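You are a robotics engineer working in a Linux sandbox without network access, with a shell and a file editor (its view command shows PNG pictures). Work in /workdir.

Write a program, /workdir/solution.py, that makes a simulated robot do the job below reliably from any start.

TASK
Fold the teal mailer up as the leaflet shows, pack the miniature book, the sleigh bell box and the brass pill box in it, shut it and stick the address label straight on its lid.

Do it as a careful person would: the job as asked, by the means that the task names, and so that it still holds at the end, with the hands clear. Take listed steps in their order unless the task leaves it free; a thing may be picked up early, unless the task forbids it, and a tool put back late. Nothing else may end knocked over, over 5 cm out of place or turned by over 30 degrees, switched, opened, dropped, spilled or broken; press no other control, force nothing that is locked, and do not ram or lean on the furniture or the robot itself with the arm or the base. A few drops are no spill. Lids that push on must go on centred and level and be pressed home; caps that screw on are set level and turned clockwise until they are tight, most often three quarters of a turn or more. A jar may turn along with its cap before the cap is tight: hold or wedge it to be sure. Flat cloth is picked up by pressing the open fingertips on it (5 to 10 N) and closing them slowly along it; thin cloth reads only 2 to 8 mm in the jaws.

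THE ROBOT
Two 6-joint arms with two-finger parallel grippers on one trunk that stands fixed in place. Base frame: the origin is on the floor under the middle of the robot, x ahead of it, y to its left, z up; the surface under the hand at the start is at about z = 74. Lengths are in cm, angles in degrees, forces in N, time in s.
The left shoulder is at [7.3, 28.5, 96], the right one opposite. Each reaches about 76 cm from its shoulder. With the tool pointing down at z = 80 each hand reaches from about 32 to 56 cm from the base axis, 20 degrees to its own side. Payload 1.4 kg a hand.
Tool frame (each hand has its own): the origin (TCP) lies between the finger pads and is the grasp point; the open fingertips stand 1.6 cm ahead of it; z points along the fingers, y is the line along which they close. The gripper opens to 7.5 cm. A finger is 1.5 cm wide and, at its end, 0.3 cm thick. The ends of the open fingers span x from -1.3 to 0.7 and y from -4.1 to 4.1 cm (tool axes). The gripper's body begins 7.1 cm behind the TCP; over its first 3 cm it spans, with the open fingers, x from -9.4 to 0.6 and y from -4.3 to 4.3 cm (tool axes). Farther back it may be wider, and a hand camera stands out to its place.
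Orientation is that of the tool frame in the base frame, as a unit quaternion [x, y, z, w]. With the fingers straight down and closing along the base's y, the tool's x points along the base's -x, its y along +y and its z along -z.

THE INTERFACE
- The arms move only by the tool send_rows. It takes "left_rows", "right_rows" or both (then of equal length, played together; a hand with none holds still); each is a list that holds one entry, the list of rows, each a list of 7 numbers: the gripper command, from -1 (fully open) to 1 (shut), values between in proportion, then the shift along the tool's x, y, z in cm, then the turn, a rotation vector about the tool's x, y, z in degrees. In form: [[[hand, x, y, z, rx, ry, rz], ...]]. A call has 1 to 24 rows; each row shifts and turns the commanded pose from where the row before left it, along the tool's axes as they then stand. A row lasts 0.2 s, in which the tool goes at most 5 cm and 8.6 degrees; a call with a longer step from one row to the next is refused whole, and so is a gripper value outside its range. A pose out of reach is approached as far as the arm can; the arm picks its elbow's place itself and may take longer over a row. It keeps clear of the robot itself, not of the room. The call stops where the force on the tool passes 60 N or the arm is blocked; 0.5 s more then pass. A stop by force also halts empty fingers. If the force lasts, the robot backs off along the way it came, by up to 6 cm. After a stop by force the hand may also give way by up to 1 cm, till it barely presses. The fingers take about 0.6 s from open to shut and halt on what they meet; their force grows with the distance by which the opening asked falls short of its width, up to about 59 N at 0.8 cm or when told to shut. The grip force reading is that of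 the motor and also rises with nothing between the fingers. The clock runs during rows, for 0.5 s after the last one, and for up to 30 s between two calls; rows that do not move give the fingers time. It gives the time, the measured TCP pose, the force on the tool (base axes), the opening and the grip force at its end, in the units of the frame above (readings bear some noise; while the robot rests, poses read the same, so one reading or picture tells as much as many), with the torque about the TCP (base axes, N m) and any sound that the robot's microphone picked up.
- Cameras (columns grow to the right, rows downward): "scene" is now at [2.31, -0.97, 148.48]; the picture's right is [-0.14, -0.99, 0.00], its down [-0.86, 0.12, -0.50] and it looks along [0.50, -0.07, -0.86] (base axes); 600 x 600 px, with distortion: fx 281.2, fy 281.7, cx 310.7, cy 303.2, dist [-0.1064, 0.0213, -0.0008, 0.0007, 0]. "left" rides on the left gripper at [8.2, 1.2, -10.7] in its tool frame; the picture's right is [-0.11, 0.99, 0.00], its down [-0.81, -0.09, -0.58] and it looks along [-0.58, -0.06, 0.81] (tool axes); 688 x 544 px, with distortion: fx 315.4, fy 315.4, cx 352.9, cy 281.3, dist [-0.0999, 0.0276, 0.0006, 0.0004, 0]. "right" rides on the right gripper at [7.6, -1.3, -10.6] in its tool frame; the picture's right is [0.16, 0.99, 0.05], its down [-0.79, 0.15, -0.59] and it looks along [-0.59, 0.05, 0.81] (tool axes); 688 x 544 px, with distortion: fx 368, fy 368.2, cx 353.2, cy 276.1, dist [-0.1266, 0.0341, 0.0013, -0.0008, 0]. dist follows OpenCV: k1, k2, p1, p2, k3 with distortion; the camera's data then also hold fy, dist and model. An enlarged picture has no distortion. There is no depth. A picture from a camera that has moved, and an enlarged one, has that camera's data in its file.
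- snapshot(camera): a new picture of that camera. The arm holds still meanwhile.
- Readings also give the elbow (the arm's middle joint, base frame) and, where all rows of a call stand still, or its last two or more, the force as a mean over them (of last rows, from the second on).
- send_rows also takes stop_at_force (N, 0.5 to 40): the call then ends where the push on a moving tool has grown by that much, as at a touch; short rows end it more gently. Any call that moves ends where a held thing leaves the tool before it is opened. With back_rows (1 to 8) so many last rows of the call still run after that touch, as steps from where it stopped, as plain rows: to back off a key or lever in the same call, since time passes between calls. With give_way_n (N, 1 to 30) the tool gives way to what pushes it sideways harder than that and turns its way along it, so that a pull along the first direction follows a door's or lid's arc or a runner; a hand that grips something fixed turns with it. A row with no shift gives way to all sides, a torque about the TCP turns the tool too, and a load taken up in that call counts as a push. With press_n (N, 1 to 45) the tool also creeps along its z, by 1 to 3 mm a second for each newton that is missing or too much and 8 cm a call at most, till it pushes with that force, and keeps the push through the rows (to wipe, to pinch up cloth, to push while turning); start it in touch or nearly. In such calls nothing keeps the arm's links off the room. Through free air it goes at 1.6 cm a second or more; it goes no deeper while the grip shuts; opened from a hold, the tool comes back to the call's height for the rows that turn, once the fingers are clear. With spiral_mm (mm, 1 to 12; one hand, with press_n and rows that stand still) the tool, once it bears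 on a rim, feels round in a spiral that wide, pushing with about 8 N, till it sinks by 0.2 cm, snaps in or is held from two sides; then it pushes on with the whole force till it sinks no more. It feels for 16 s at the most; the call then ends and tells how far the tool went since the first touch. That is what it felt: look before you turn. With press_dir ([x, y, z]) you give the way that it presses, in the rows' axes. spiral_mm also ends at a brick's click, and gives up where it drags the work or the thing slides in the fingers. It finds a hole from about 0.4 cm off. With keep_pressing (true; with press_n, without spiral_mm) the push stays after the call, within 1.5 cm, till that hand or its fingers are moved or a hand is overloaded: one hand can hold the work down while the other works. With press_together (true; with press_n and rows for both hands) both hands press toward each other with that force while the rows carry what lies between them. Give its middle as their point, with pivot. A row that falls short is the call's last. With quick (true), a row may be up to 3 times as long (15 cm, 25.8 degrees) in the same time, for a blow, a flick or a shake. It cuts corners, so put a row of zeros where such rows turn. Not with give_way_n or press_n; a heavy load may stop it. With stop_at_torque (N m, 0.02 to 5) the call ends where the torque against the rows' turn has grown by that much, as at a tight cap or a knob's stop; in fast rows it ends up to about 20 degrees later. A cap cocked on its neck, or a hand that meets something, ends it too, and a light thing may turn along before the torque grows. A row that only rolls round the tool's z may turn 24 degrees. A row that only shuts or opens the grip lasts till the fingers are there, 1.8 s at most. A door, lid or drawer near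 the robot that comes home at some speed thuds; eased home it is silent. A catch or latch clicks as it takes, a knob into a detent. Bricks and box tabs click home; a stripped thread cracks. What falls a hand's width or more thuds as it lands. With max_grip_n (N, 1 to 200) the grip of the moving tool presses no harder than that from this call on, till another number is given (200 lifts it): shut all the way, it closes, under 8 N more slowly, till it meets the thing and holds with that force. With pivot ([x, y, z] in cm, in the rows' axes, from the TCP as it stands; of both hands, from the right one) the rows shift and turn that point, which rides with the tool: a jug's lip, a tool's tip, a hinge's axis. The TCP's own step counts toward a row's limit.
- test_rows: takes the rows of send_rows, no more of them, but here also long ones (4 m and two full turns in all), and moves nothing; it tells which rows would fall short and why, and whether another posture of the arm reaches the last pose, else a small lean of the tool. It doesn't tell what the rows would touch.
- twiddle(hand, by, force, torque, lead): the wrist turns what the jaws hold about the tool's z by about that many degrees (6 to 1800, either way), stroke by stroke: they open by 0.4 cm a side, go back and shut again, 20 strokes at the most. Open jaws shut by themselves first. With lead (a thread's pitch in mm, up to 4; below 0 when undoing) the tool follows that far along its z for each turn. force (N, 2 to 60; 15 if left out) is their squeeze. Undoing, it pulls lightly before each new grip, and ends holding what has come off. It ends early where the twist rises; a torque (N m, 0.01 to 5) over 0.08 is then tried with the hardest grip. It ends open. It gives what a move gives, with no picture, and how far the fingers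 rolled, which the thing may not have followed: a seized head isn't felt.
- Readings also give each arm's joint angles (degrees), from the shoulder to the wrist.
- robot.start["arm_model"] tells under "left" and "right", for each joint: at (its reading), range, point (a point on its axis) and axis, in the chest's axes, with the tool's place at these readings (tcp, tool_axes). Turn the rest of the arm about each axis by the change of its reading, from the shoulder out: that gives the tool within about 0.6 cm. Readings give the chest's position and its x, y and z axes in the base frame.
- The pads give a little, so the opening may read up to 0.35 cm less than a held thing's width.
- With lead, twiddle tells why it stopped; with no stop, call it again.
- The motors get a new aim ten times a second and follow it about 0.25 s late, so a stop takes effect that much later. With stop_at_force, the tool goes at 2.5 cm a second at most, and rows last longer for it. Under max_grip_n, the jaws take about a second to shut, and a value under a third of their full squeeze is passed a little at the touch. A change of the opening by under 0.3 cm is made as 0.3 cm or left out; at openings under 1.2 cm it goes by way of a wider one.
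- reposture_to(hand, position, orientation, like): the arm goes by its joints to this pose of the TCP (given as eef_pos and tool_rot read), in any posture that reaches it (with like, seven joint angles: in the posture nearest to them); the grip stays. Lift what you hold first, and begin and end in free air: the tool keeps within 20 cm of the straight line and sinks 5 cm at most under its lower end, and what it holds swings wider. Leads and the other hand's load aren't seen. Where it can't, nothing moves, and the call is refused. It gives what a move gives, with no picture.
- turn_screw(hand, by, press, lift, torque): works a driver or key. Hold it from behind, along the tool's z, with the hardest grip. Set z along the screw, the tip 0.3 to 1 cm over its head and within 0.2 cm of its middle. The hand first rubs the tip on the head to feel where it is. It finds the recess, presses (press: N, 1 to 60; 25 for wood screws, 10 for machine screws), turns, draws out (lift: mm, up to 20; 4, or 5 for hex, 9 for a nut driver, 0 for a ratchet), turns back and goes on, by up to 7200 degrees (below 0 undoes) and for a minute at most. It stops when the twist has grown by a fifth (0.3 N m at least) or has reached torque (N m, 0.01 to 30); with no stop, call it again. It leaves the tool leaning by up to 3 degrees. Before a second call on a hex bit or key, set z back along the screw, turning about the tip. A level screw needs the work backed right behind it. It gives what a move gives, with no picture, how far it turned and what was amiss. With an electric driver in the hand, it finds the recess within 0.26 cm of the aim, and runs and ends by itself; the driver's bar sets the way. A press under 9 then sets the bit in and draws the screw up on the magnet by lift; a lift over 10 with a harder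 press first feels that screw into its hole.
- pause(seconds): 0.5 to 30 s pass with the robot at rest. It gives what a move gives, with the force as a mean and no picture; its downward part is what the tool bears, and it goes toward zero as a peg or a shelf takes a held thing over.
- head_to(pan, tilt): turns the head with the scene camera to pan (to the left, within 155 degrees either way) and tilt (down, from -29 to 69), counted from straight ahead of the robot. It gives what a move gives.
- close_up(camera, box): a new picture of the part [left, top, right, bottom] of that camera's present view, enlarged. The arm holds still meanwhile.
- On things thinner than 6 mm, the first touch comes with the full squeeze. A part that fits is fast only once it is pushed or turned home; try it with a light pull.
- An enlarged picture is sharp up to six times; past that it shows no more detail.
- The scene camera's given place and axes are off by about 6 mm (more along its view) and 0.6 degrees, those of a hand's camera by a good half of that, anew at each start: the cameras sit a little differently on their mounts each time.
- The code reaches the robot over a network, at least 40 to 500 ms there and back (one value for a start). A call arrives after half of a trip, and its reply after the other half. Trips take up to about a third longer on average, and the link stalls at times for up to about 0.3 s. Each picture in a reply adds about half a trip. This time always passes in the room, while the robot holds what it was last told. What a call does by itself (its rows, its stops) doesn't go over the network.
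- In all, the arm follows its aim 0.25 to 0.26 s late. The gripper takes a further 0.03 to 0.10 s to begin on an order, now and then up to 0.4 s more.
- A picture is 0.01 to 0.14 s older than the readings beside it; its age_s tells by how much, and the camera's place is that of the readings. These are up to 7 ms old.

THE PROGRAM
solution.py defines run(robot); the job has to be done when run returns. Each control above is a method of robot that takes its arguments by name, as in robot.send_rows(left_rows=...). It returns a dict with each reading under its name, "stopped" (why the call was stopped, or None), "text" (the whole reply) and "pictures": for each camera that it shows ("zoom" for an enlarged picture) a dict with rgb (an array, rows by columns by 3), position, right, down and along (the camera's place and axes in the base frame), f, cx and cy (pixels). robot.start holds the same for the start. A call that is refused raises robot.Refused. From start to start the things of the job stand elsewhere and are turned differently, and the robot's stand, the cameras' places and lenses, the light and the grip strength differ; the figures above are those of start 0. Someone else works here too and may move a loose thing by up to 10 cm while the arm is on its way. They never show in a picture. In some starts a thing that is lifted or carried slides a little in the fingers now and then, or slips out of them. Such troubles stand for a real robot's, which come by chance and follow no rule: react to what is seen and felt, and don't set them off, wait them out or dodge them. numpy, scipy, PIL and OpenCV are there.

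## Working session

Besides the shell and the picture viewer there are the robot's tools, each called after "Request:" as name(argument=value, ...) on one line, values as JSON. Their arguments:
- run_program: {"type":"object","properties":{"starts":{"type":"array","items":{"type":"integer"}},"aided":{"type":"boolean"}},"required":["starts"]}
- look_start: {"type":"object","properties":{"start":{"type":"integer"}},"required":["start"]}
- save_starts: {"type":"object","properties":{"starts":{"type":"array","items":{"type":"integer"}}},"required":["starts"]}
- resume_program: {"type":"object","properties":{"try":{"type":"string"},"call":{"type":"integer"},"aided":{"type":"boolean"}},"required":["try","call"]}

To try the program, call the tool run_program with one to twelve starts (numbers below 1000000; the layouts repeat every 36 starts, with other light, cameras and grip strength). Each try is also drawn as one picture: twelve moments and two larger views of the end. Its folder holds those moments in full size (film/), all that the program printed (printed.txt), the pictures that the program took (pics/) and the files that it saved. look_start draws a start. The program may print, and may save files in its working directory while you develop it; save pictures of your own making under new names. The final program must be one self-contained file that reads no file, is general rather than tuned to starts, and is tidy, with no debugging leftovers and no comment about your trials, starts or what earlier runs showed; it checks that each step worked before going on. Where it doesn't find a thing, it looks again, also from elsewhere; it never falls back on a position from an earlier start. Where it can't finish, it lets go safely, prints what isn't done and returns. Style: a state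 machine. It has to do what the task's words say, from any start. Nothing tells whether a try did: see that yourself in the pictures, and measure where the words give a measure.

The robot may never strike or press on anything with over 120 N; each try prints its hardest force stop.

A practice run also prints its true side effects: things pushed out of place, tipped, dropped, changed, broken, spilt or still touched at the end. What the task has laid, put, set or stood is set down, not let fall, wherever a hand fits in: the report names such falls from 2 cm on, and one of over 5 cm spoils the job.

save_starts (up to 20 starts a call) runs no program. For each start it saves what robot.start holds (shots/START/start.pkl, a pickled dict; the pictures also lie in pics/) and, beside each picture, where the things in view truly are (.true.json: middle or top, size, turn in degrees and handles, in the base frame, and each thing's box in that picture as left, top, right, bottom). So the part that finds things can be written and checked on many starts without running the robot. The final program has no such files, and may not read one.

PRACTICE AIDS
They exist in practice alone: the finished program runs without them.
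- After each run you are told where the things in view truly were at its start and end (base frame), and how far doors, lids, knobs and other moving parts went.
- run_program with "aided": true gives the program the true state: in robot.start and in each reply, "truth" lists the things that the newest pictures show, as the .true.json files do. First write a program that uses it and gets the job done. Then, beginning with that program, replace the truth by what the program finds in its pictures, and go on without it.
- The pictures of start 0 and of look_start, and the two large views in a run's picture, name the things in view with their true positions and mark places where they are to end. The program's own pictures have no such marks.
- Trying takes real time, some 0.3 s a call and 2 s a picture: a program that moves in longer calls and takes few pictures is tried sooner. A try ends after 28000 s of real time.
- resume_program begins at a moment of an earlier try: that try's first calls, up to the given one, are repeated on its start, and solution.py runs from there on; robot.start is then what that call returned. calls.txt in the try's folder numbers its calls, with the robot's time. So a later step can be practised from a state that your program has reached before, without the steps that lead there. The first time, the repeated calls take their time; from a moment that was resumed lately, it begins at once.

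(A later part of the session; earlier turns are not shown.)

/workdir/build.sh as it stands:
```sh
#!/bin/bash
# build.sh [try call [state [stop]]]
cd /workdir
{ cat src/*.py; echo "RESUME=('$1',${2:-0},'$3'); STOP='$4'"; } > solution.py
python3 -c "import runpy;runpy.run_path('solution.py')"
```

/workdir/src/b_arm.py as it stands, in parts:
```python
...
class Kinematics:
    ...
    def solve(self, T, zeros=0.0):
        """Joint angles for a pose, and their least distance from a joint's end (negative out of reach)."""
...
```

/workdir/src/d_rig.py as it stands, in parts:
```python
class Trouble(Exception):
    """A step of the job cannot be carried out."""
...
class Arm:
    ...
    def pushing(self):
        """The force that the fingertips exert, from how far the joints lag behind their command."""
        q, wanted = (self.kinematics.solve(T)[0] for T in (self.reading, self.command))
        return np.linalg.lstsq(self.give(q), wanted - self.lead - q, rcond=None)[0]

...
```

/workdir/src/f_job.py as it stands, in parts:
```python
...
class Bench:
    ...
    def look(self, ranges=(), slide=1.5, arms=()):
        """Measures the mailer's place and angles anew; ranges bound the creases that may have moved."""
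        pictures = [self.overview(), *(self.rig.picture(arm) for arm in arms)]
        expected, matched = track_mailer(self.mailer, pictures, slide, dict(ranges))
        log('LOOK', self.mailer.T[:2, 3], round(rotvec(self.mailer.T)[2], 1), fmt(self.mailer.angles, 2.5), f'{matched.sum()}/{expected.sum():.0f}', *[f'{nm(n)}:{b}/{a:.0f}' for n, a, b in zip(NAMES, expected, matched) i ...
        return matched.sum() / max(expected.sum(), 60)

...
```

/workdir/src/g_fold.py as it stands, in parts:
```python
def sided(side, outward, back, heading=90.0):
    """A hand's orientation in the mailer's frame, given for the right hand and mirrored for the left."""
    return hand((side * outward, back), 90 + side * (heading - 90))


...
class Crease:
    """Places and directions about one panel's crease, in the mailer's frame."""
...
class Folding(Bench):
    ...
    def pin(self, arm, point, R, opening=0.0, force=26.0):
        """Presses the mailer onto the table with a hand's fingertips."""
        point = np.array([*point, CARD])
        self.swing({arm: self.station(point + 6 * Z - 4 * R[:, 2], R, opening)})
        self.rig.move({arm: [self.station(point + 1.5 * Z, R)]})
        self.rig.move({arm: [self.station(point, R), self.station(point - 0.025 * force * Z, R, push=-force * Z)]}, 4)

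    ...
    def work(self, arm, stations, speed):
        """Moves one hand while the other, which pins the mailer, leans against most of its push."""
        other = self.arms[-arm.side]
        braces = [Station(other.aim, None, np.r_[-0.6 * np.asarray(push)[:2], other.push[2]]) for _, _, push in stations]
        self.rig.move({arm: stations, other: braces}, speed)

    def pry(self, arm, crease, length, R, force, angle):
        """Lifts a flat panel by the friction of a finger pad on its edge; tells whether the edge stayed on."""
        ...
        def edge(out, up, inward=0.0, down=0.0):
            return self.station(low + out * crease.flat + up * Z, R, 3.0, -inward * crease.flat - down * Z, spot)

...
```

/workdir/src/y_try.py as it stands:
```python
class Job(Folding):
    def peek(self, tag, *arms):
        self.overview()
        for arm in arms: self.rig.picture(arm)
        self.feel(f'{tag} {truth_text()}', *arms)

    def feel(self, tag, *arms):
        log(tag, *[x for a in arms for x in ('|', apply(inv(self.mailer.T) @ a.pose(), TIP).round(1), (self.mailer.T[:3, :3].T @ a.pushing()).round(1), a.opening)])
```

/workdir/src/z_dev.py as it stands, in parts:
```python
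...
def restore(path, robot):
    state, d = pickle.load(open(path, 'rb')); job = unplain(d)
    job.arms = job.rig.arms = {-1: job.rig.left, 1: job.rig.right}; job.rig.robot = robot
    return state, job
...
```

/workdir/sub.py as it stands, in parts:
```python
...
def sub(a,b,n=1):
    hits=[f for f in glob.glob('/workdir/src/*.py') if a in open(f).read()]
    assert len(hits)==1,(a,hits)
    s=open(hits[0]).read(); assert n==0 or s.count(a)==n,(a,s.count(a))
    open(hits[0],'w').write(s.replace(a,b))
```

```bash
cd /workdir && cat src/g_fold.py src/y_try.py src/z_dev.py; cat lg sub.py mont.py
```

```text
def sided(side, outward, back, heading=90.0):
    """A hand's orientation in the mailer's frame, given for the right hand and mirrored for the left."""
    return hand((side * outward, back), 90 + side * (heading - 90))


def pointing(wrist, bulge):
    """The orientation with the wrist in one direction from the fingertips and the bulge toward another."""
    z = -unit(wrist)
    x = -unit(bulge - z * (z @ bulge))
    return np.c_[x, np.cross(z, x), z]


def fingertip(R, toward, opening):
    """The inner corner of the finger that lies farther along a direction."""
    return TIP + np.sign(R[:, 1] @ toward) * opening / 2 * Y


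def backed(station, distance):
    """A station drawn back along the fingers."""
    return Station(station.pose @ pose(p=-distance * Z), station.opening)


def raised(station, height):
    return Station(pose(p=height * Z) @ station.pose, station.opening)


class Crease:
    """Places and directions about one panel's crease, in the mailer's frame."""

    def __init__(self, name, angles, along):
        parent, point, outward, _ = PANELS[name]
        place = folded(angles)[parent]
        self.centre = apply(place, np.array([*point, CARD / 2]) + along * np.abs(np.cross(outward, Z)))
        self.flat, self.up = place[:3, :3] @ outward, place[:3, 2]

    def out(self, angle):
        return polar(1, angle) @ [self.flat, self.up]

    def at(self, angle, radius, lift=0.0):
        return self.centre + radius * self.out(angle) + lift * self.out(angle + 90)


class Folding(Bench):
    def station(self, point, R, opening=None, push=(0, 0, 0), spot=TIP):
        """A station that is given in the mailer's frame."""
        return Station(self.mailer.T @ tip_at(point, R, spot), opening, self.mailer.T[:3, :3] @ push)

    def pin(self, arm, point, R, opening=0.0, force=26.0):
        """Presses the mailer onto the table with a hand's fingertips."""
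        point = np.array([*point, CARD])
        self.swing({arm: self.station(point + 6 * Z - 4 * R[:, 2], R, opening)})
        self.rig.move({arm: [self.station(point + 1.5 * Z, R)]})
        self.rig.move({arm: [self.station(point, R), self.station(point - 0.025 * force * Z, R, push=-force * Z)]}, 4)

    def unpin(self, arm):
        T = arm.aim
        self.rig.move({arm: [pose(p=0.6 * Z) @ T, pose(p=2 * Z) @ T, pose(p=7 * Z - 4 * T[:3, 2]) @ T]})

    def drag(self, goal, force=8.0):
        """Slides the mailer to a place with both hands' fingertips pressed on its floor."""
        start = self.mailer.T

        def on(arm, share, height, down=0.0, pull=0.0):
            here, ahead = (apply(between(start, goal, t), (5.5 * arm.side, -0.4, height)) for t in (share, share + 0.01))
            R = turn(Z, np.clip(rotvec(turn(Z, 90) @ between(start, goal, share)[:3, :3])[2], -15, 15) - 90) @ sided(arm.side, 20, -27)
            return Station(tip_at(here, R), 0.0, pull * unit(ahead - here) - down * Z)

        def both(steps, speed):
            self.rig.move({arm: [on(arm, *step) for step in steps] for arm in self.arms.values()}, speed)

        self.swing({arm: backed(on(arm, 0, 5), 6) for arm in self.arms.values()})
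        both([(0, 1.5)], 10)
        both([(0, CARD), (0, 0, force), *((t, 0, force, 0.3 * force) for t in np.linspace(0, 1, 7))], 5)
        for _ in range(2):
            ends = {arm: on(arm, 1, 0).pose for arm in self.arms.values()}
            short = {arm: (apply(T, TIP) - apply(arm.pose(), TIP)) * [1, 1, 0] for arm, T in ends.items()}
            log('short', *short.values())
            self.rig.move({arm: [Station(T, 0.0, arm.push + 1.6 * np.clip(short[arm], -1.5, 1.5))] * 3 for arm, T in ends.items()})
        both([(1, 0, force), (1, 1)], 3)
        self.rig.move({arm: [backed(on(arm, 1, 5), 6)] for arm in self.arms.values()})
        self.swing({arm: self.rest(arm) for arm in self.arms.values()})
        self.mailer.T = goal
        self.look(slide=3)

    def square_up(self):
        self.look({"front": (60, 110), "back": (50, 110), ("wing", 1): (-20, 30)}, 3)
        self.drag(pose(turn(Z, -90), (40, -1, self.mailer.T[2, 3])))
        return "fold_ears"

    def work(self, arm, stations, speed):
        """Moves one hand while the other, which pins the mailer, leans against most of its push."""
        other = self.arms[-arm.side]
        braces = [Station(other.aim, None, np.r_[-0.6 * np.asarray(push)[:2], other.push[2]]) for _, _, push in stations]
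        self.rig.move({arm: stations, other: braces}, speed)

    def pry(self, arm, crease, length, R, force, angle):
        """Lifts a flat panel by the friction of a finger pad on its edge; tells whether the edge stayed on."""
        spot, radius = fingertip(R, crease.flat, 3.0), length - 0.03 * force
        low = crease.centre * [1, 1, 0] - 0.1 * Z

        def edge(out, up, inward=0.0, down=0.0):
            return self.station(low + out * crease.flat + up * Z, R, 3.0, -inward * crease.flat - down * Z, spot)

        def lifted(a, out, share):
            push = share * force * (min(0.4, 0.08 + 0.025 * a) * crease.out(a + 90) - crease.out(a))
            return self.station(crease.at(a, out, -0.05), R, 3.0, push, spot)

        self.swing({arm: edge(length + 1.0, 4.0)})
        self.work(arm, [edge(length + 0.7, 0.4), edge(length + 0.6, 0, 0, 1)], 3)
        self.peek('down', arm)
        self.work(arm, [edge(length, 0, 1, 1), edge(length - 0.1, 0, 3, 2), edge(radius, 0, force, 1.5 + 0.15 * force)], 3)
        self.peek('pushed', arm)
        self.work(arm, [lifted(a, radius, 1) for a in (2, *np.linspace(5, angle, 5))], 0.8)
        held = -arm.pushing() @ self.mailer.T[:3, :3] @ crease.out(angle) > 0.6 * force
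        log('pry', held, self.mailer.T[:3, :3].T @ arm.pushing())
        self.work(arm, [lifted(0.6 * angle, length, 0.3), lifted(0.6 * angle, length + 1.5, 0)], 3)
        return held

    def raise_front(self):
        left, right = self.rig.left, self.rig.right
        self.pin(left, (1, 4.5), hand((-40, -3), 75))
        crease = Crease("front", {}, 2.5)
        self.pry(right, crease, 6.24, hand((15, -6), 180), 10, 32)
        self.peek('pried')
        R = hand((20, -16), 180)

        def on(a, radius, push=0.0):
            return self.station(crease.at(a, radius, -0.3 * (a > 5)), R, 0.0, push * crease.out(max(a + 90, 135)))

        self.work(right, [on(15, 8.5), on(1, 7.2), on(1, 6.3)], 4)
        self.work(right, [on(12, 5.9, 4), on(22, 5.7, 6), *(on(a, 5.4, 6.5) for a in (35, 50, 70)), *(on(a, 5.2, 5) for a in (90, 105, 120, 130, 141))], 3)
        self.peek('over', right)
        self.rig.wait(15)
        self.work(right, [on(a, 5.0) for a in range(140, 59, -20)], 6)
        self.peek('free', right)
        self.swing({right: self.rest(right)})
        self.unpin(left)
        return "lift_wing"

    def lift_wing(self):
        left, right = self.rig.left, self.rig.right
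        self.pin(left, (-5, 17), hand((-25, -28), 75))
        self.pry(right, Crease(("wing", 1), {}, 18.6), 5.33, hand((8, -15), 90), 7, 45)
        self.peek('pried', right)
        self.unpin(left)
        return "raise_back"

    def on_wing(self, back, depth=2.3, opening=0.0, push=0.0):
        """The right hand's station on the lid's wing, by which it turns the back wall like a page."""
        wing, skew = (np.interp(back, (0, 30, 60, 90, 115, 140), row) for row in ((29, 22, 14, 10, -2, -16), (-15, -12, -2, 10, 17, 22)))
        places = folded({"back": back, "lid": 3 * push, ("wing", 1): wing})
        R = places["wing", 1][:3, :3] @ pointing(turn(Z, skew) @ X, Y)
        return self.station(apply(places["wing", 1], (14.05 - depth, 18.6, CARD / 2)), R, opening, push * places["lid"][:3, 2])

    def raise_back(self):
        left, right = self.rig.left, self.rig.right
        self.pin(left, (-4, -1), hand((-25, -22), 85))
        R = turn(Y, -30) @ pointing(turn(Z, -15) @ X, Y)
        edge = Crease(("wing", 1), {}, 18.1).at(self.mailer.angles["wing", 1], 5.33, -0.55)
        def near(depth, opening): return self.station(edge + depth * R[:, 2], R, opening, spot=fingertip(R, -Z, opening))
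        self.swing({right: near(-3, 3.0)})
        self.work(right, [near(-1, 3.0), near(2.2, 3.0)], 3)
        self.peek('under', right)
        self.rig.move({right: [near(2.2, 1.2), self.on_wing(0)]}, 2, max_grip_n=18)
        self.rig.wait(1)
        self.peek('pinched', right)
        for w in ((8, 20), (30, 45), (60, 78)):
            self.work(right, [self.on_wing(b, push=2.6) for b in w], 5); self.peek(w, right)
        self.work(right, [self.on_wing(60, push=1), self.on_wing(42)], 5)
        self.unpin(left)
        self.peek('unpinned', right)
        return "crease_back"

    def crease_back(self):
        left, right = self.rig.left, self.rig.right
        self.pin(left, (-21.5, 0), hand((-28, 0), 0), OPEN, 30)
        for w in ((55, 70, 85), (100, 115), (128, 139)):
            self.work(right, [self.on_wing(b, push=2.3) for b in w], 5); self.peek(w, right, left)
        self.rig.wait(12)
        self.work(right, [self.on_wing(b) for b in (130, 115, 100, 85)], 6)
        self.work(right, [self.on_wing(85, opening=2.5)] * 4 + [self.on_wing(85, -3, 2.5)], 6)
        self.peek('free', right, left)
        self.swing({right: self.rest(right)})
        self.unpin(left)
        self.swing({left: self.rest(left)})
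        self.peek('end')
        return "next"

    def hold_floor(self, side):
        """Pins the floor with the other hand, so that the hand of this side can work."""
        self.pin(self.arms[-side], (-2.5 * side, -1), sided(-side, 0, -25), 5.0)

    def clear_hands(self, side):
        self.swing({self.arms[side]: self.rest(self.arms[side])})
        self.unpin(self.arms[-side])
        self.swing({self.arms[-side]: self.rest(self.arms[-side])})

    def push_ear(self, ear, over):
        """Swings an ear to an angle, holds it there and lets it spring back."""
        (kind, s), arm, start = ear, self.arms[ear[1]], self.mailer.angles[ear]
        front = kind == "front ear"
        crease = Crease(ear, self.mailer.angles, -7.0 if front else 7.0)
        leans = ((40, -12, 98), (55, -8, 120)) if front else ((42, 5, 93), (50, -33, 53))

        def on(angle, gap=0.0, force=0.0, radius=4.3):
            R = sided(s, *(np.interp(angle, (0, 160), pair) for pair in zip(*leans)))
            return self.station(crease.at(angle, radius, -0.6 - gap), R, 0.0, force * crease.out(angle + 90))

        self.swing({arm: raised(on(start, 1.0, radius=8), 3)})
        self.work(arm, [on(start, 1.0), on(start)], 6)
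        self.work(arm, [on(angle, force=1.5) for angle in np.linspace(start + 12, over, 8)], 4)
        self.peek('over', arm)
        self.rig.wait(5)
        self.work(arm, [on(angle) for angle in np.linspace(over - 15, 70, 4)] + [backed(on(70), 7)], 7)

    def fold_ears(self, s=1):
        arm = self.arms[s]
        self.hold_floor(s)
        self.push_ear(("front ear", s), 152)
        self.push_ear(("back ear", s), 162)
        self.clear_hands(s)
        self.look({"front": (50, 100), "back": (50, 100), ("front ear", s): (20, 130), ("back ear", s): (20, 130)})
        return "ears_left" if s > 0 else "raise_side"

    def ears_left(self):
        return self.fold_ears(-1)

    def behind_flap(self, s, angle, radius=10.3, force=0.0):
        """The shut fingertips' station on a circle about a side flap's lowest crease."""
        crease, R = Crease(("outer", s), {}, -0.3), sided(s, np.interp(angle, (20, 110), (38, 20)), -22)
        return self.station(crease.at(angle, radius), R, 0.0, force * crease.out(angle + 90))

    def raise_side(self, s=1):
        arm, on = self.arms[s], partial(self.behind_flap, s)
        self.pin(self.arms[-s], (-2 * s, -0.5), sided(-s, 20, -25))
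        self.pry(arm, Crease(("top", s), {}, 0.0), 6.67, sided(s, 10, -8), 5.5, 55)
        self.work(arm, [on(15, 15.5), on(2, 14.2), on(2.5, 11.8), on(10, 10.5, 1.5)], 5)
        self.work(arm, [on(angle, force=1.5) for angle in (20, 35, 50, 65, 80, 95)], 4)
        self.peek('up', arm)
        self.work(arm, [on(angle) for angle in (80, 60, 40)], 8)
        self.unpin(self.arms[-s])
        self.swing({self.arms[-s]: self.rest(self.arms[-s])})
        self.look({("outer", s): (0, 80), ("top", s): (0, 70)})
        return "press_ears"

    def press_ears(self, s=-1):
        arm, ears = self.arms[s], [("front ear", s), ("back ear", s)]
        start = {name: self.mailer.angles[name] for name in ("front", "back")}

        def spots(share, along):
            places = folded({**self.mailer.angles, **{name: a + share * (87 - a) for name, a in start.items()}})
            x, y = np.array([12.42, 11.76]) + along * np.array([2.48, -1.36])
            return [apply(places[ear], (s * x, way * y, CARD / 2)) for ear, way in zip(ears, (-1, 1))]

        along = next(t for t in np.arange(0.3, 1, 0.02) if np.linalg.norm(np.subtract(*spots(0, t))) < 7.6)

        def on(share, lift=0.0, force=0.0):
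            near, far = spots(share, along)
            R = sided(s, 18, 0, 180)
            R = turn(np.cross(Y, unit(far - near)), 57.3) @ R
            return self.station((near + far) / 2 + (lift - 0.025 * force) * Z, R, np.linalg.norm(far - near) - 0.25, -force * Z)

        self.swing({arm: on(0, 7)})
        self.rig.move({arm: [on(0, 1.0)]})
        self.peek('above', arm)
        self.rig.move({arm: [on(0), on(0, 0, 9)]}, 2)
        self.peek('on', arm)
        self.rig.move({arm: [on(share, 0, 9 + 5 * share) for share in np.linspace(0.15, 1, 7)]}, 2)
        self.peek('pressed', arm)
        self.look({"front": (60, 100), "back": (60, 100)}, arms=[arm, self.arms[-s]])
        return "roll_side"

    def roll_side(self, s=1):
        arm = self.arms[s]

        def rolling(angle, lean, gap=9.0, force=2.5):
            top = min(angle * 0.6, 90)
            roll = Crease(("inner", s), {("outer", s): 89, ("top", s): top}, -0.3)
            point, R = roll.at(angle - top, 4.6, -0.15), sided(s, lean, -25)
            opening = min(OPEN, (HALF_LONG + CARD / 2 + gap - s * point[0]) / math.cos(math.radians(lean)))
            return self.station(point, R, opening, force * roll.out(angle - top + 90) * [angle < 90, 1, 1], fingertip(R, -s * X, opening))

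        self.work(arm, [self.behind_flap(s, angle, force=force) for angle, force in ((60, 0), (80, 0.7), (95, 1), (108, 1.2))], 4)
        self.peek('up', arm)
        self.work(arm, [rolling(62, 15, force=1.5)], 1.5)
        self.peek(55, arm)
        self.work(arm, [rolling(75, 14), rolling(95, 12)], 3)
        self.peek(95, arm)
        self.work(arm, [rolling(105, 10, 0), rolling(120, 7, 0), rolling(135, 4, 0)], 2)
        self.peek(135, arm)
        self.work(arm, [rolling(150, 1, 0), rolling(165, 0, 0), rolling(178, 0, 0, 2)], 2)
        self.peek(178, arm)
        self.rig.move({arm: [Station(arm.aim, 0.0)] * 5}, max_grip_n=25)
        self.peek('squeezed', arm)
        self.rig.move({arm: [Station(arm.aim, OPEN)] * 5 + [pose(p=8 * Z) @ arm.aim]}, max_grip_n=200)
        self.peek('free', arm)
        self.clear_hands(s)
        self.mailer.angles.update({(part, s): 90.0 for part in ("outer", "top", "inner")})
        self.look({"front": (60, 110), "back": (50, 110)})
        return "next"


class Job(Folding):
    def peek(self, tag, *arms):
        self.overview()
        for arm in arms: self.rig.picture(arm)
        self.feel(f'{tag} {truth_text()}', *arms)

    def feel(self, tag, *arms):
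        log(tag, *[x for a in arms for x in ('|', apply(inv(self.mailer.T) @ a.pose(), TIP).round(1), (self.mailer.T[:3, :3].T @ a.pushing()).round(1), a.opening)])


import pickle, traceback, time, glob
np.set_printoptions(precision=2, suppress=True, linewidth=220)
LOG = None
def log(*a):
    global LOG
    if LOG is None: LOG = open('log.txt', 'w')
    print(f'[{Spy.n}]', *[round(float(x), 2) if isinstance(x, (float, np.floating)) else x for x in a], file=LOG, flush=True)
SHORT = {'front wall': 'front', 'back wall': 'back', 'lid': 'lid', 'tuck flap': 'tuck'}
for _w, _s in (('left', -1), ('right', 1)):
    SHORT.update({f'{_w} outer wall': ('outer', _s), f'{_w} wall top': ('top', _s), f'{_w} inner wall': ('inner', _s), f'{_w} front ear': ('front ear', _s), f'{_w} back ear': ('back ear', _s), f'{_w} lid wing': ('wing', _s)})
def nm(n): return n if isinstance(n, str) else {'outer': 'O', 'top': 'T', 'inner': 'I', 'front ear': 'FE', 'back ear': 'BE', 'wing': 'W'}[n[0]] + 'l r'[n[1] + 1]
def fmt(a, least=.9): return ' '.join(f'{nm(n)}={a[n]:.0f}' for n in NAMES if n in a and abs(a[n]) > least)
def truth_text():
    a, m = parse(Spy.truth)
    return fmt(a, 2.5) + (f" @{m['centre'][0]},{m['centre'][1]},{m['yaw']:.0f}" + f" tilt{m['tilt']}" * (m['tilt'] > 0) if m else '')
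def parse(truth):
    a, m = {}, None
    for t in truth or []:
        if t['name'][12:] in SHORT and t['name'].startswith('teal'): a[SHORT[t['name'][12:]]] = t['now']
        if t['name'] == 'teal mailer': m = t
    return a, m
class Spy:
    n = 0; truth = None; still = False
    def __init__(s, robot): s.r = robot; s.start = robot.start; s.Refused = robot.Refused
    def __getattr__(s, name):
        def f(**k):
            r = getattr(s.r, name)(**k); Spy.n += 1
            if r['pictures']:
                Spy.truth = (Spy.truth if Spy.still else []) + (r.get('truth') or [])
            Spy.still = bool(r['pictures'])
            extra = [l for l in r['text'].splitlines() if not l.startswith(('left_', 'right_', 'clock', 'chest', 'head pan', 'left joints allow', 'right joints allow'))]
            if extra and not r['pictures']: log('TEXT', extra)
            return r
        return f
_pic = Rig.picture
def _picture(self, arm=None, box=None):
    p = _pic(self, arm, box); tag = f'p{Spy.n:03d}_{arm.name[0] if arm else "s"}'
    cv2.imwrite(tag + '.jpg', p.rgb[..., ::-1], [cv2.IMWRITE_JPEG_QUALITY, 97, cv2.IMWRITE_JPEG_SAMPLING_FACTOR, cv2.IMWRITE_JPEG_SAMPLING_FACTOR_444])
    m = JOB.mailer
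    pickle.dump(dict(T=p.T, focal=p.focal, centre=p.centre, dist=p.dist, hidden=cv2.imencode('.png', p.hidden)[1], truth=Spy.truth, M=m and (m.T, dict(m.angles)), hands={a.side: (a.pose(), a.opening) for a in self.arms.values()}), open(tag + '.pk', 'wb'))
    return p
Rig.picture = _picture
def plain(o):
    if type(o).__module__ == Arm.__module__ and not isinstance(o, type): return {'__c': type(o).__name__, **{k: plain(v) for k, v in vars(o).items() if k not in ('robot', 'teal', 'arm', 'arms')}}
    return o
def unplain(d):
    if isinstance(d, dict) and '__c' in d:
        o = object.__new__(globals()[d['__c']]); vars(o).update({k: unplain(v) for k, v in d.items() if k != '__c'}); return o
    return d
def restore(path, robot):
    state, d = pickle.load(open(path, 'rb')); job = unplain(d)
    job.arms = job.rig.arms = {-1: job.rig.left, 1: job.rig.right}; job.rig.robot = robot
    return state, job
def run(robot):
    global JOB
    robot = Spy(robot)
    if robot.start.get('clock', 1) > 0:
        state, job = restore(f'/workdir/runs/{RESUME[0]}/ck{RESUME[1]:03d}.pkl', robot); Spy.n = RESUME[1]; state = RESUME[2] or state
    else:
        state, job = 'find_blank', Job(robot)
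    JOB = job
    try:
        while state and state != STOP:
            log('STATE', state, 'cpu', time.process_time())
            state = getattr(job, state)()
            job.rig.wait()
            pickle.dump((state, plain(job)), open(f'ck{Spy.n:03d}.pkl', 'wb'))
        log('END', state)
    except Exception:
        log('\n'.join(l for l in traceback.format_exc().splitlines() if l.strip(' ~^'))[-700:])
#!/bin/bash
cd /workdir; date +%T; n=$(ls runs | tail -1 | cut -c1-3); for d in runs/${n}_*; do echo $d; grep -v ' miss \[' $d/log.txt | tail -${1:-60} | cut -c1-${2:-230}; done
import glob
def sub(a,b,n=1):
    hits=[f for f in glob.glob('/workdir/src/*.py') if a in open(f).read()]
    assert len(hits)==1,(a,hits)
    s=open(hits[0]).read(); assert n==0 or s.count(a)==n,(a,s.count(a))
    open(hits[0],'w').write(s.replace(a,b))
import cv2,numpy as np,sys
def mont(ims,cols,out='pics/m.png',h=None):
    ims=[cv2.imread(i) if isinstance(i,str) else i for i in ims]
    if h: ims=[cv2.resize(i,(int(i.shape[1]*h/i.shape[0]),h),interpolation=cv2.INTER_AREA) for i in ims]
    H=max(i.shape[0] for i in ims);W=max(i.shape[1] for i in ims)
    rows=(len(ims)+cols-1)//cols
    M=np.zeros((rows*H,cols*W,3),np.uint8)
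    for k,i in enumerate(ims): M[k//cols*H:k//cols*H+i.shape[0],k%cols*W:k%cols*W+i.shape[1]]=i
    cv2.imwrite(out,M)
if __name__=='__main__':
    mont(sys.argv[3:],int(sys.argv[1]),h=int(sys.argv[2]))
```

```bash
cd /workdir && ./lg 30; echo; grep -n -A12 'STATE raise_side' runs/027_start15/log.txt | cut -c1-230; ls runs/031_start15 | head -50; cat dry.py vt.py
```

```text
10:08:25
runs/031_start15
[215] STATE raise_side cpu 0.42
[222] down front=78 back=67 FEl=95 BEl=93 FEr=94 BEr=96 @40.9,-1.0,-95 | [22.1 -0.1  0.2] [-0.3  0.3 -1.9] 2.96
[225] pushed front=78 back=67 FEl=95 BEl=93 FEr=94 BEr=96 @40.9,-1.0,-95 | [21.3  0.   0.2] [-5.8  0.1 -3.1] 2.99
[227] pry False [ 0.16 -0.16  0.75]
[232] up front=78 back=67 FEl=95 BEl=93 FEr=94 BEr=96 @40.9,-1.0,-95 | [ 8.2 -0.1 10.3] [ 1.3 -0.8  2.6] 0.0
[236] LOOK [40.48 -0.87] -94.6 front=78 back=68 FEl=96 BEl=112 FEr=95 BEr=88 496/596 back:4/16 BEl:3/41 BEr:1/22 | true front=78 back=67 FEr=94 BEr=96 @41.0,-1.0,-95
[237] END press_ears

calls.txt
ck237.pkl
film
film.png
log.txt
p221_s.jpg
p221_s.pk
p222_r.jpg
p222_r.pk
p224_s.jpg
p224_s.pk
p225_r.jpg
p225_r.pk
p231_s.jpg
p231_s.pk
p232_r.jpg
p232_r.pk
p236_s.jpg
p236_s.pk
pics
printed.txt
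solution.py
"""dry.py state[,state..] [x y yaw] [angles-dict] : kinematic dry run with clearances"""
import sys,pickle,numpy as np,traceback,types
from scipy.spatial.distance import cdist
S=types.ModuleType('S'); sys.modules['S']=S; exec(compile(open('/workdir/solution.py').read(),'solution.py','exec'),S.__dict__)
from S import *
st=pickle.load(open('/workdir/shots/15/start.pkl','rb'))
KIN={n:Kinematics(st,n) for n in HANDS}
def line(a,b,r,n): return [[*p,r] for p in np.linspace(a,b,n)]
def spheres(name,T,opening):
    out=[];tags=[]
    def add(tag,l): out.extend(l); tags.extend([tag]*len(l))
    for s in (-1,1):
        for d,w,t in ((.15,1.0,.25),(.8,1.6,.3),(1.6,2.2,.4),(2.3,2.8,.5),(3,3.4,.65),(4,4.5,1.0),(5,6,1.4),(6,8.5,1.8)):
            add('fing',line((.62-t/2,s*(opening+t)/2,1.6-d),(.62-w+t/2,s*(opening+t)/2,1.6-d),t/2,int(w)+1))
        add('carr',line((-.5,s*(opening/2+1),-6),(-8.3,s*(opening/2+1),-6),1.1,6))
    for y in (-3,-1,1,3): add('body',line((-.7,y,-8.2),(-8.1,y,-8.2),1.3,5))
    add('motor',line((-4.4,0,-11),(-4.4,0,-16.6),3,4))
    cy=1.3 if name=='left' else -1.3
    add('stalk',line((-1,0,-11.5),(7,cy,-13),.9,6)); add('cam',[[8.8,cy,-11.7,1.9]])
    a=np.array(out); a[:,:3]=apply(T,a[:,:3]); out=list(a)
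    q,_=KIN[name].solve(T); _,P,A=KIN[name].chain(q)
    add('j5',line(P[4],P[4]-A[4]*4.5,3,3)); add('neck',line(P[3],P[4]-A[4]*4,3,3)); add('fore',line(P[2],P[3],3.5,10)); add('upper',line(P[1]+.4*(P[2]-P[1]),P[2],3.5,6))
    return np.array(out),np.array(tags)
def clear(Ts,ops,real=True):
    sp={n:spheres(n,Ts[n],ops[n]) for n in HANDS}; (a,ta),(b,tb)=sp['left'],sp['right']
    D=cdist(a[:,:3],b[:,:3])-a[:,3:]-b[:,3]; i,j=np.unravel_index(D.argmin(),D.shape); r={'hh':(D[i,j],ta[i]+'/'+tb[j])}
    c=np.vstack([a,b]); t=np.r_[np.char.add('L',ta),np.char.add('R',tb)]
    d=np.linalg.norm(c[:,:3]-np.clip(c[:,:3],[-12,-42,87],[16,42,89.5]),axis=1)-c[:,3]; r['chest']=(d.min(),t[d.argmin()])
    nf=np.array([x[1:]!='fing' for x in t])
    r['joint']=min((KIN[n].solve(Ts[n])[1],n[0]+str(KIN[n].solve(Ts[n])[0].round().astype(int))) for n in HANDS)
    if not real: return r
    d=np.where(nf,c[:,2]-c[:,3]-74,99); r['table']=(d.min(),t[d.argmin()])
    best=(99,'')
    m=S.JOB.mailer
    for name,P in zip(NAMES,m.places()):
        p=apply(inv(P),c[:,:3]); o=np.array(PANELS[name][3],np.float32)
        near=np.flatnonzero(nf&(abs(p[:,2]-.15)<c[:,3]+2))
        for k in near:
            d=np.hypot(max(0,-cv2.pointPolygonTest(o,(float(p[k,0]),float(p[k,1])),True)),p[k,2]-.15)-c[k,3]
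            if d<best[0]: best=(d,t[k]+'/'+nm(name))
    r['card']=best
    return r
AIMS={n:[] for n in HANDS}; _row=Rig.row
def row(arm,*a):
    r=_row(arm,*a); AIMS[arm.name].append(arm.aim); return r
Rig.row=staticmethod(row)
class Fake:
    Refused=ValueError
    def __init__(s):
        s.start=st; s.T={n:pose(Rotation.from_quat(st[n+'_tool_rot']).as_matrix(),st[n+'_eef_pos']) for n in HANDS}; s.o={n:7.5 for n in HANDS}; s.t=0; s.quiet=False
    def reply(s):
        r={'text':'','stopped':None,'pictures':{},'clock':s.t}
        for n in HANDS:
            arm=getattr(S.JOB.rig,n); T=arm.aim
            r.update({n+'_eef_pos':T[:3,3],n+'_tool_rot':Rotation.from_matrix(T[:3,:3]).as_quat(),n+'_opening':max(s.o[n],.25),n+'_contact_force':[0,0,0]})
        return r
    def pause(s,seconds): s.t+=seconds; return s.reply()
    def send_rows(s,left_rows=None,right_rows=None,**k):
        rows={n:r[0] for n,r in (('left',left_rows),('right',right_rows)) if r}; worst={}; N=len(next(iter(rows.values())))
        for i in range(N):
            for n in rows:
                r=rows[n][i]; s.T[n]=s.T[n]@pose(turn(r[4:],1),r[1:4]); s.o[n]=(1-r[0])*3.75
            if (N-1-i)%2==0:
              real={n:AIMS[n][i-N] if n in rows else getattr(S.JOB.rig,n).aim for n in HANDS}
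              for k,v in [*clear(real,s.o).items(),*[(k,(v[0],'cmd '+v[1])) for k,v in clear(s.T,s.o,False).items()]]: worst[k]=min(worst.get(k,v),v)
        s.t+=N*.2+.7
        fr=[f for f in traceback.extract_stack() if f.filename=='solution.py' and f.name not in('move','follow','swing')]
        bad=' '.join(f'{k}={v[0]:.1f}({v[1]})' for k,v in worst.items() if v[0]<{'joint':8,'card':.3,'table':1}.get(k,2.5))
        if bad and not s.quiet: print('>'.join(f'{f.name}:{f.lineno}' for f in fr),bad)
        return s.reply()
def setup(x=40,y=0,yaw=-90,angles={}):
    S.log=lambda *a:None; r=Fake(); j=S.JOB=Job(r); j.mailer=Mailer(pose(turn(Z,yaw),(x,y,74))); j.dry=True
    j.mailer.angles.update({n:v for n in NAMES for k,v in angles.items() if k in (nm(n),nm(n)[:-1])})
    r.quiet=True; j.swing({a:j.rest(a) for a in j.arms.values()}); r.quiet=False
    for f in ('peek','look'): setattr(j,f,lambda *a,**k:None)
    return j,r
if __name__=='__main__':
    a=sys.argv; j,r=setup(*map(float,a[2:5]),angles=eval('dict('+a[5]+')') if len(a)>5 else {})
    for s in a[1].split(','):
        print('--',s)
        try: eval('j.'+s+('' if '(' in s else '()'))
        except Trouble as e: print([f.lineno for f in traceback.extract_tb(e.__traceback__)][2:-1],e)
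    print('time',round(r.t))
import sys,types,pickle,glob,time
S=types.ModuleType('S'); sys.modules['S']=S; exec(compile(open('/workdir/solution.py').read(),'solution.py','exec'),S.__dict__)
from S import *
S.log=print
from mont import mont
def ang(**a): return {n:v for n in NAMES for k,v in a.items() if k in (nm(n),nm(n)[:-1])}
def load(run,n):
    f=glob.glob(f'/workdir/runs/{run}*/p{n:03d}_*.pk')[0]; d=pickle.load(open(f,'rb')); p=object.__new__(Picture)
    vars(p).update(d); p.rgb=cv2.imread(f[:-2]+'jpg')[...,::-1].copy(); p.arm=None if f[-4]=='s' else f[-4]
    p.hidden=cv2.imdecode(d['hidden'],0) if 'hidden' in d else np.zeros(p.rgb.shape[:2],np.uint8)
    return p
def mailer_of(p):
    m=Mailer(p.M[0].copy()); m.angles.update(p.M[1]); return m
def draw(p,m,scale=1):
    im=cv2.resize(np.where(p.hidden[...,None]>0,p.rgb[...,::-1]//2+np.uint8([60,0,60]),p.rgb[...,::-1]),None,fx=scale,fy=scale).copy()
    for x in visible_rim(p,m.places())[2]: cv2.circle(im,tuple(int(round((v+.5)*scale-.5)) for v in x),1,(0,0,255),-1)
    return im
def show(m,e=None,k=None):
    print(m.T[:3,3],round(rotvec(m.T)[2],1),fmt(m.angles),'' if e is None else ' '.join(f'{nm(n)}:{int(b)}/{int(a)}' for n,a,b in zip(NAMES,e,k) if a))
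```

View /workdir/start0/pics/000_scene.png

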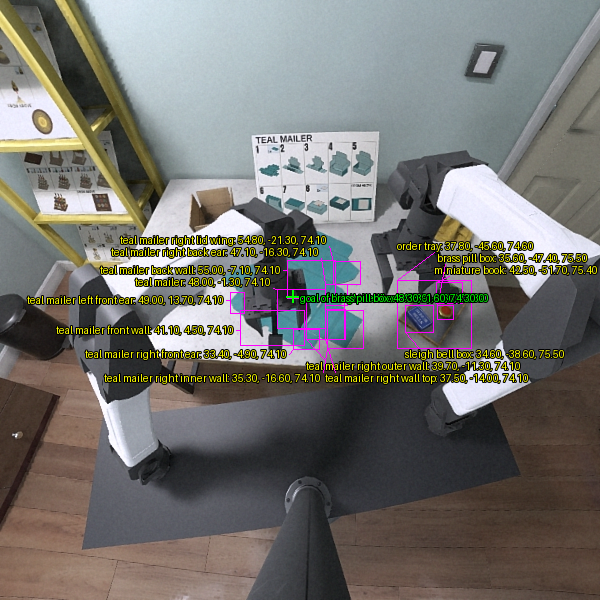

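```bash
cd /workdir && cat > sag.py <<'E'
from vt import *
for f in sorted(glob.glob('runs/0*/ck*.pkl')):
    try: st,j=restore(f,None)
    except Exception as e: continue
    out=[]
    for a in (j.rig.left,j.rig.right):
        q,w=(a.kinematics.solve(T)[0] for T in (a.reading,a.command))
        out+=[a.reading[:3,3].round(0),(w-a.lead-q).round(2)[:5]] if not a.push.any() else ['push']
    print(f[5:8],f[-7:-4],*out)
E
python3 sag.py; tail -25 runs/031_start15/calls.txt | cut -c1-200
```

```text
213 436.3 s send_rows
214 436.7 s close_up
215 438.8 s pause
216 441.9 s send_rows
217 443.8 s send_rows
218 447.2 s send_rows
219 449.9 s send_rows
220 452.4 s send_rows
221 452.7 s close_up
222 453.2 s snapshot
223 454.8 s send_rows
224 455.1 s close_up
225 455.7 s snapshot
226 461.6 s send_rows
227 466.0 s send_rows
228 468.5 s send_rows
229 472.6 s send_rows
230 478.1 s send_rows
231 478.4 s close_up
232 478.9 s snapshot
233 481.5 s send_rows
234 485.8 s send_rows
235 488.9 s send_rows
236 489.2 s close_up
237 491.0 s pauseTraceback (most recent call last):
  File "/workdir/sag.py", line 8, in <module>
    out+=[a.reading[:3,3].round(0),(w-a.lead-q).round(2)[:5]] if not a.push.any() else ['push']
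                                                                     ^^^^^^
AttributeError: 'Arm' object has no attribute 'push'
```

```bash
cd /workdir && sed -i 's/if not a.push.any()/if not getattr(a,"push",np.zeros(3)).any()/' sag.py && python3 sag.py
```

```text
008 005 [ 32.  36. 100.] [ 0.6  -0.04  0.19 -0.17  0.26] [ 32. -36. 100.] [-0.34  0.14 -0.02 -0.03 -0.14]
008 068 [33. 36. 98.] [ 0.06 -8.3   3.23 -1.45 -0.38] [ 32. -36.  99.] [-0.54 -1.33 -0.13 -0.01 -0.02]
008 076 [32.  9. 78.] [ -0.59   4.92   5.21 -13.82  -4.55] [22. -4. 82.] [  4.    10.22   5.03 -15.63   2.75]
008 104 [32.  9. 78.] [ -0.59   4.94   5.19 -13.8   -4.55] [25. -4. 85.] [  4.31   8.26   6.94 -14.89   2.86]
009 005 [ 32.  36. 100.] [-0.22 -0.06  0.24 -0.23 -0.5 ] [ 32. -36. 100.] [-0.13  0.47 -0.55  0.14 -0.  ]
010 005 [ 32.  36. 100.] [-0.02 -0.13  0.4  -0.33  0.04] [ 32. -36. 100.] [-0.22  0.64 -0.64  0.56 -0.14]
010 068 [ 33.  36. 100.] [ 0.42  0.32  0.27 -0.02 -0.08] [ 32. -36.  99.] [-0.16 -0.36 -0.27 -0.19 -0.27]
010 076 [43.  7. 76.] [-0.25  3.    0.61 -3.35 -3.03] [27. -2. 76.] [-0.32  0.09 -0.19 -0.42 -0.79]
010 104 [43.  7. 76.] [-0.23  2.96  0.65 -2.98 -3.21] [30. -2. 79.] [ 0.28  0.24 -0.35  0.07  0.45]
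012 105 [ 33.  36. 100.] [ 0.44  0.33  0.32 -0.06 -0.07] [ 30. -15.  79.] [ 0.1   0.23 -0.08 -0.17 -0.06]
014 083 push push
016 120 push [32. -9. 78.] [-0.07  0.04 -0.44  0.34 -0.26]
017 132 push [ 31. -13.  78.] [ 0.53  0.27 -0.19 -0.31  0.41]
018 110 push [32. -8. 78.] [ 0.07  0.07  0.02 -0.27  0.05]
019 145 push [33. -6. 80.] [ 0.23 -0.13 -0.18  0.21 -0.09]
020 090 push [ 32. -36. 100.] [ 0.19 -0.34  0.77 -0.56 -0.18]
021 114 push [31. -1. 77.] [-0.    0.03 -0.57  0.77 -0.4 ]
022 108 push [ 32. -36. 100.] [ 0.13 -0.11  0.06  0.14 -0.18]
023 089 [47.  2. 86.] [ 0.07  0.2  -0.26  0.15  0.01] [ 32. -36.  99.] [ 0.09 -0.09 -0.26  0.49 -0.37]
023 101 [58.  5. 86.] [-0.14  0.24 -1.11  0.48 -0.05] [ 57. -17.  78.] [ 0.18 -0.16  0.12  0.15 -0.17]
023 128 [41.  7. 86.] [-0.17  0.28 -0.43  0.09 -0.31] push
023 155 [ 33.  36. 100.] [-0.28  0.11 -0.4  -0.05  0.07] [ 32. -36. 100.] [ 0.3  -0.15  0.22 -0.11 -0.09]
024 101 [58.  5. 86.] [-0.07  0.21 -0.86  0.58 -0.03] [ 57. -16.  79.] [ 0.05 -0.41  0.37  0.17 -0.06]
024 126 [41.  7. 86.] [ 0.01  0.03 -0.32  0.42  0.08] [ 54. -15.  82.] [ 0.34 -0.22 -0.12 -0.65  0.35]
024 152 [ 33.  36. 100.] [-0.02 -0.05  0.37 -0.53  0.12] [ 32. -36.  99.] [-0.11 -0.31  0.02  0.   -0.02]
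025 160 [ 33.  36. 100.] [-0.18 -0.18  0.69 -0.6  -0.42] [ 32. -36. 100.] [ 0.01  0.64 -0.7   0.47 -0.5 ]
025 186 [ 33.  36. 100.] [ 0.05  0.65  0.22 -0.04 -0.04] [ 32. -36.  99.] [ 0.49  0.02 -0.53  0.47 -0.05]
026 197 push [ 38. -22.  82.] [ 0.07 -0.4  -0.09  0.15  0.6 ]
026 224 [ 33.  36. 100.] [ 0.14 -0.4   0.88 -0.1  -0.39] [ 32. -36.  99.] [-0.16 -0.36 -0.26  0.78  0.07]
027 247 push [40. -7. 82.] [ 1.37  0.1  -0.51 -1.63 -0.4 ]
028 149 push [34. -1. 80.] [ 0.56 -0.1  -0.11  0.09  0.08]
029 203 push [ 38. -22.  80.] [ 0.21 -0.62  0.19  0.14 -0.23]
030 171 [ 33.  36. 100.] [ 0.33 -0.31  0.93 -0.5  -0.06] [ 32. -36.  99.] [ 0.15  0.65 -0.8   0.06 -0.38]
030 193 [ 33.  36. 100.] [ 0.67 -0.5   0.74 -0.32  0.13] [ 32. -36. 100.] [ 0.23  0.04 -0.01  0.05 -0.07]
030 215 [ 33.  36. 100.] [-0.24 -0.19  0.65  0.05 -0.29] [ 32. -36.  99.] [-0.07 -0.17 -0.06  0.13 -0.37]
030 232 [ 33.  36. 100.] [ 0.33  0.62 -0.31 -0.15  0.16] [ 39. -19.  82.] [-0.02 -0.64  0.33  0.07 -0.11]
030 246 push [ 39. -19.  82.] [-0.02 -0.64  0.33  0.07 -0.11]
030 272 [ 33.  36. 100.] [-0.15 -0.24  0.39 -0.27  0.04] [ 32. -36.  99.] [-0.28 -0.37 -0.34  0.84 -0.31]
031 237 [ 33.  36. 100.] [ 0.65  0.05 -0.25  0.46  0.53] [ 39. -19.  82.] [ 0.2  -0.36 -0.05  0.23 -0.2 ]
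```

```bash
cd /workdir && python3 - <<'E'
from sub import sub
sub("""        self.peek('down', arm)
        self.work(arm, [edge(length, 0, 1, 1), edge(length - 0.1, 0, 3, 2), edge(radius, 0, force, 1.5 + 0.15 * force)], 3)
        self.peek('pushed', arm)
""","""        self.feel('down', arm)
        self.work(arm, [edge(length, 0, 1, 1), edge(length - 0.1, 0, 3, 2),
                        *(edge(radius, 0, force, down) for down in np.linspace(1.5 + 0.15 * force, 0, 8))], 3)
        self.feel('pushed', arm)
""")
sub("""        self.pin(self.arms[-s], (-2 * s, -0.5), sided(-s, 20, -25))
        self.pry(arm, Crease(("top", s), {}, 0.0), 6.67, sided(s, 10, -8), 5.5, 55)
""","""        self.look({(ear, side): (70, 120) for ear in ("front ear", "back ear") for side in (-1, 1)})
        self.pin(self.arms[-s], (-2 * s, -0.5), sided(-s, 20, -25))
        if not any(self.pry(arm, Crease(("top", s), {}, along), 6.67, sided(s, lean, -2), force, 55)
                   for along, lean, force in ((0, 10, 5), (0.5, 7, 4), (-0.5, 14, 6))):
            raise Trouble("the side flap does not lift")
""")
sub(""".round(1), (self.mailer.T[:3, :3].T @ a.pushing())""",""".round(2), (self.mailer.T[:3, :3].T @ a.pushing())""")
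E
./build.sh 030_start15 215 raise_side next && python3 dry.py raise_side,press_ears,roll_side 40.4 -0.9 -94.7 front=78,back=67,FE=95,BE=95
```

```text
-- raise_side
raise_side:1068>pin:884 card=0.1(Lbody/FEl)
raise_side:1069><genexpr>:1069>pry:939 card=0.1(Lbody/FEl)
raise_side:1069><genexpr>:1069>pry:940>work:925 card=0.1(Lbody/FEl)
raise_side:1069><genexpr>:1069>pry:942>work:925 card=0.1(Lbody/FEl)
raise_side:1069><genexpr>:1069>pry:945>work:925 card=0.1(Lbody/FEl)
raise_side:1069><genexpr>:1069>pry:945>work:925 card=0.1(Lbody/FEl)
raise_side:1069><genexpr>:1069>pry:948>work:925 card=0.1(Lbody/FEl)
raise_side:1072>work:925 card=0.1(Lbody/FEl)
raise_side:1073>work:925 card=0.1(Lbody/FEl)
raise_side:1075>work:925 card=0.1(Lbody/FEl)
raise_side:1076>unpin:888 card=0.2(Lbody/FEl)
-- press_ears
-- roll_side
time 82
```

Request:
resume_program(try="030_start15", call=215, aided=true)

```text
start 15: the program ran to its end; ended at 544 s after 59 calls; force stops 0; side effects: none; picture: runs/032_start15/film.png
truly, at the start (base frame, cm): teal mailer middle [42.3, 0.6, 74.4], turned -102.0 degrees; miniature book middle [30.2, -32.8, 75.7], turned 15.0 degrees; teal mailer inside top [42.7, 0.6, 74.5], turned -102.0 degrees; sleigh bell box middle [31.5, -45.4, 75.8], turned -6.0 degrees; brass pill box middle [34.5, -39.5, 75.7], turned -63.0 degrees; address label middle [44.6, 35.9, 81.7], turned -89.0 degrees; order tray middle [32.0, -39.6, 74.9], turned -169.0 degrees; teal mailer right inner wall middle [38.1, -18.8, 74.4], turned to 0.0 degrees (shut 90.0, open 0.0); label feeder middle [48.3, 35.9, 78.0], turned -89.0 degrees; teal mailer right wall top middle [38.8, -15.5, 74.4], turned to 0.0 degrees (shut 90.0, open 0.0); teal mailer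 right front ear middle [31.0, -9.3, 74.4], turned to -0.0 degrees (shut 90.0, open 0.0); teal mailer right outer wall middle [39.6, -12.1, 74.4], turned to -0.0 degrees (shut 90.0, open 0.0); teal mailer left inner wall middle [46.5, 20.1, 74.4], turned to 0.0 degrees (shut 90.0, open 0.0); teal mailer right back ear middle [48.5, -13.1, 74.4], turned to 0.0 degrees (shut 90.0, open 0.0); teal mailer left front ear middle [36.2, 14.4, 74.4], turned to -0.0 degrees (shut 90.0, open 0.0); mailing carton left flap middle [62.1, 33.3, 83.6], turned to 7.0 degrees (shut -90.0, open 60.0)
truly, at the end (base frame, cm): teal mailer middle [40.9, -0.9, 74.4], turned -95.0 degrees; miniature book middle [30.2, -32.8, 75.7], turned 15.0 degrees; teal mailer inside top [41.3, -0.9, 74.5], turned -95.0 degrees; sleigh bell box middle [31.5, -45.4, 75.8], turned -6.0 degrees; brass pill box middle [34.5, -39.5, 75.7], turned -63.0 degrees; address label middle [44.6, 35.9, 81.7], turned -89.0 degrees; order tray middle [32.0, -39.6, 74.9], turned -169.0 degrees; label feeder middle [48.3, 35.9, 78.0], turned -89.0 degrees; teal mailer right wall top middle [39.6, -14.5, 79.7], turned to 56.2 degrees (shut 90.0, open 0.0); teal mailer right inner wall middle [39.9, -11.8, 81.7], turned to 39.5 degrees (shut 90.0, open 0.0); teal mailer right lid wing middle [48.3, -12.6, 86.2], turned to 2.0 degrees (shut 90.0, open 0.0); teal mailer left inner wall middle [42.7, 18.9, 74.4], turned to 0.1 degrees (shut 90.0, open 0.0); teal mailer right outer wall middle [39.8, -12.6, 76.9], turned to 51.6 degrees (shut 90.0, open 0.0); teal mailer left wall top middle [42.4, 15.5, 74.4], turned to 0.2 degrees (shut 90.0, open 0.0); teal mailer right front ear middle [36.3, -10.0, 77.8], turned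 to 88.9 degrees (shut 90.0, open 0.0); teal mailer left lid wing middle [50.3, 9.3, 86.2], turned to 0.1 degrees (shut 90.0, open 0.0)
truly, parts that move: teal mailer right inner wall turns from 90 (shut) to 0 (open) degrees: 0 at the start, 0 to 76.3 on the way, 39.5 at the end; teal mailer right wall top turns from 90 (shut) to 0 (open) degrees: 0 at the start, 0 to 98.4 on the way, 56.2 at the end; teal mailer right front ear turns from 90 (shut) to 0 (open) degrees: -0 at the start, -0 to 94.3 on the way, 88.9 at the end; teal mailer right outer wall turns from 90 (shut) to 0 (open) degrees: -0 at the start, -0 to 90.5 on the way, 51.6 at the end; teal mailer left inner wall turns from 90 (shut) to 0 (open) degrees: 0 at the start, 0 to 0.1 on the way, 0.1 at the end; teal mailer right back ear turns from 90 (shut) to 0 (open) degrees: 0 at the start, 0 to 95.6 on the way, 88.4 at the end; teal mailer left front ear turns from 90 (shut) to 0 (open) degrees: -0 at the start, -0 to 100.3 on the way, 95.1 at the end; mailing carton left flap turns from -90 (shut) to 60 (open) degrees: 7 at the start, 7 to 7 on the way, 7 at the end
```

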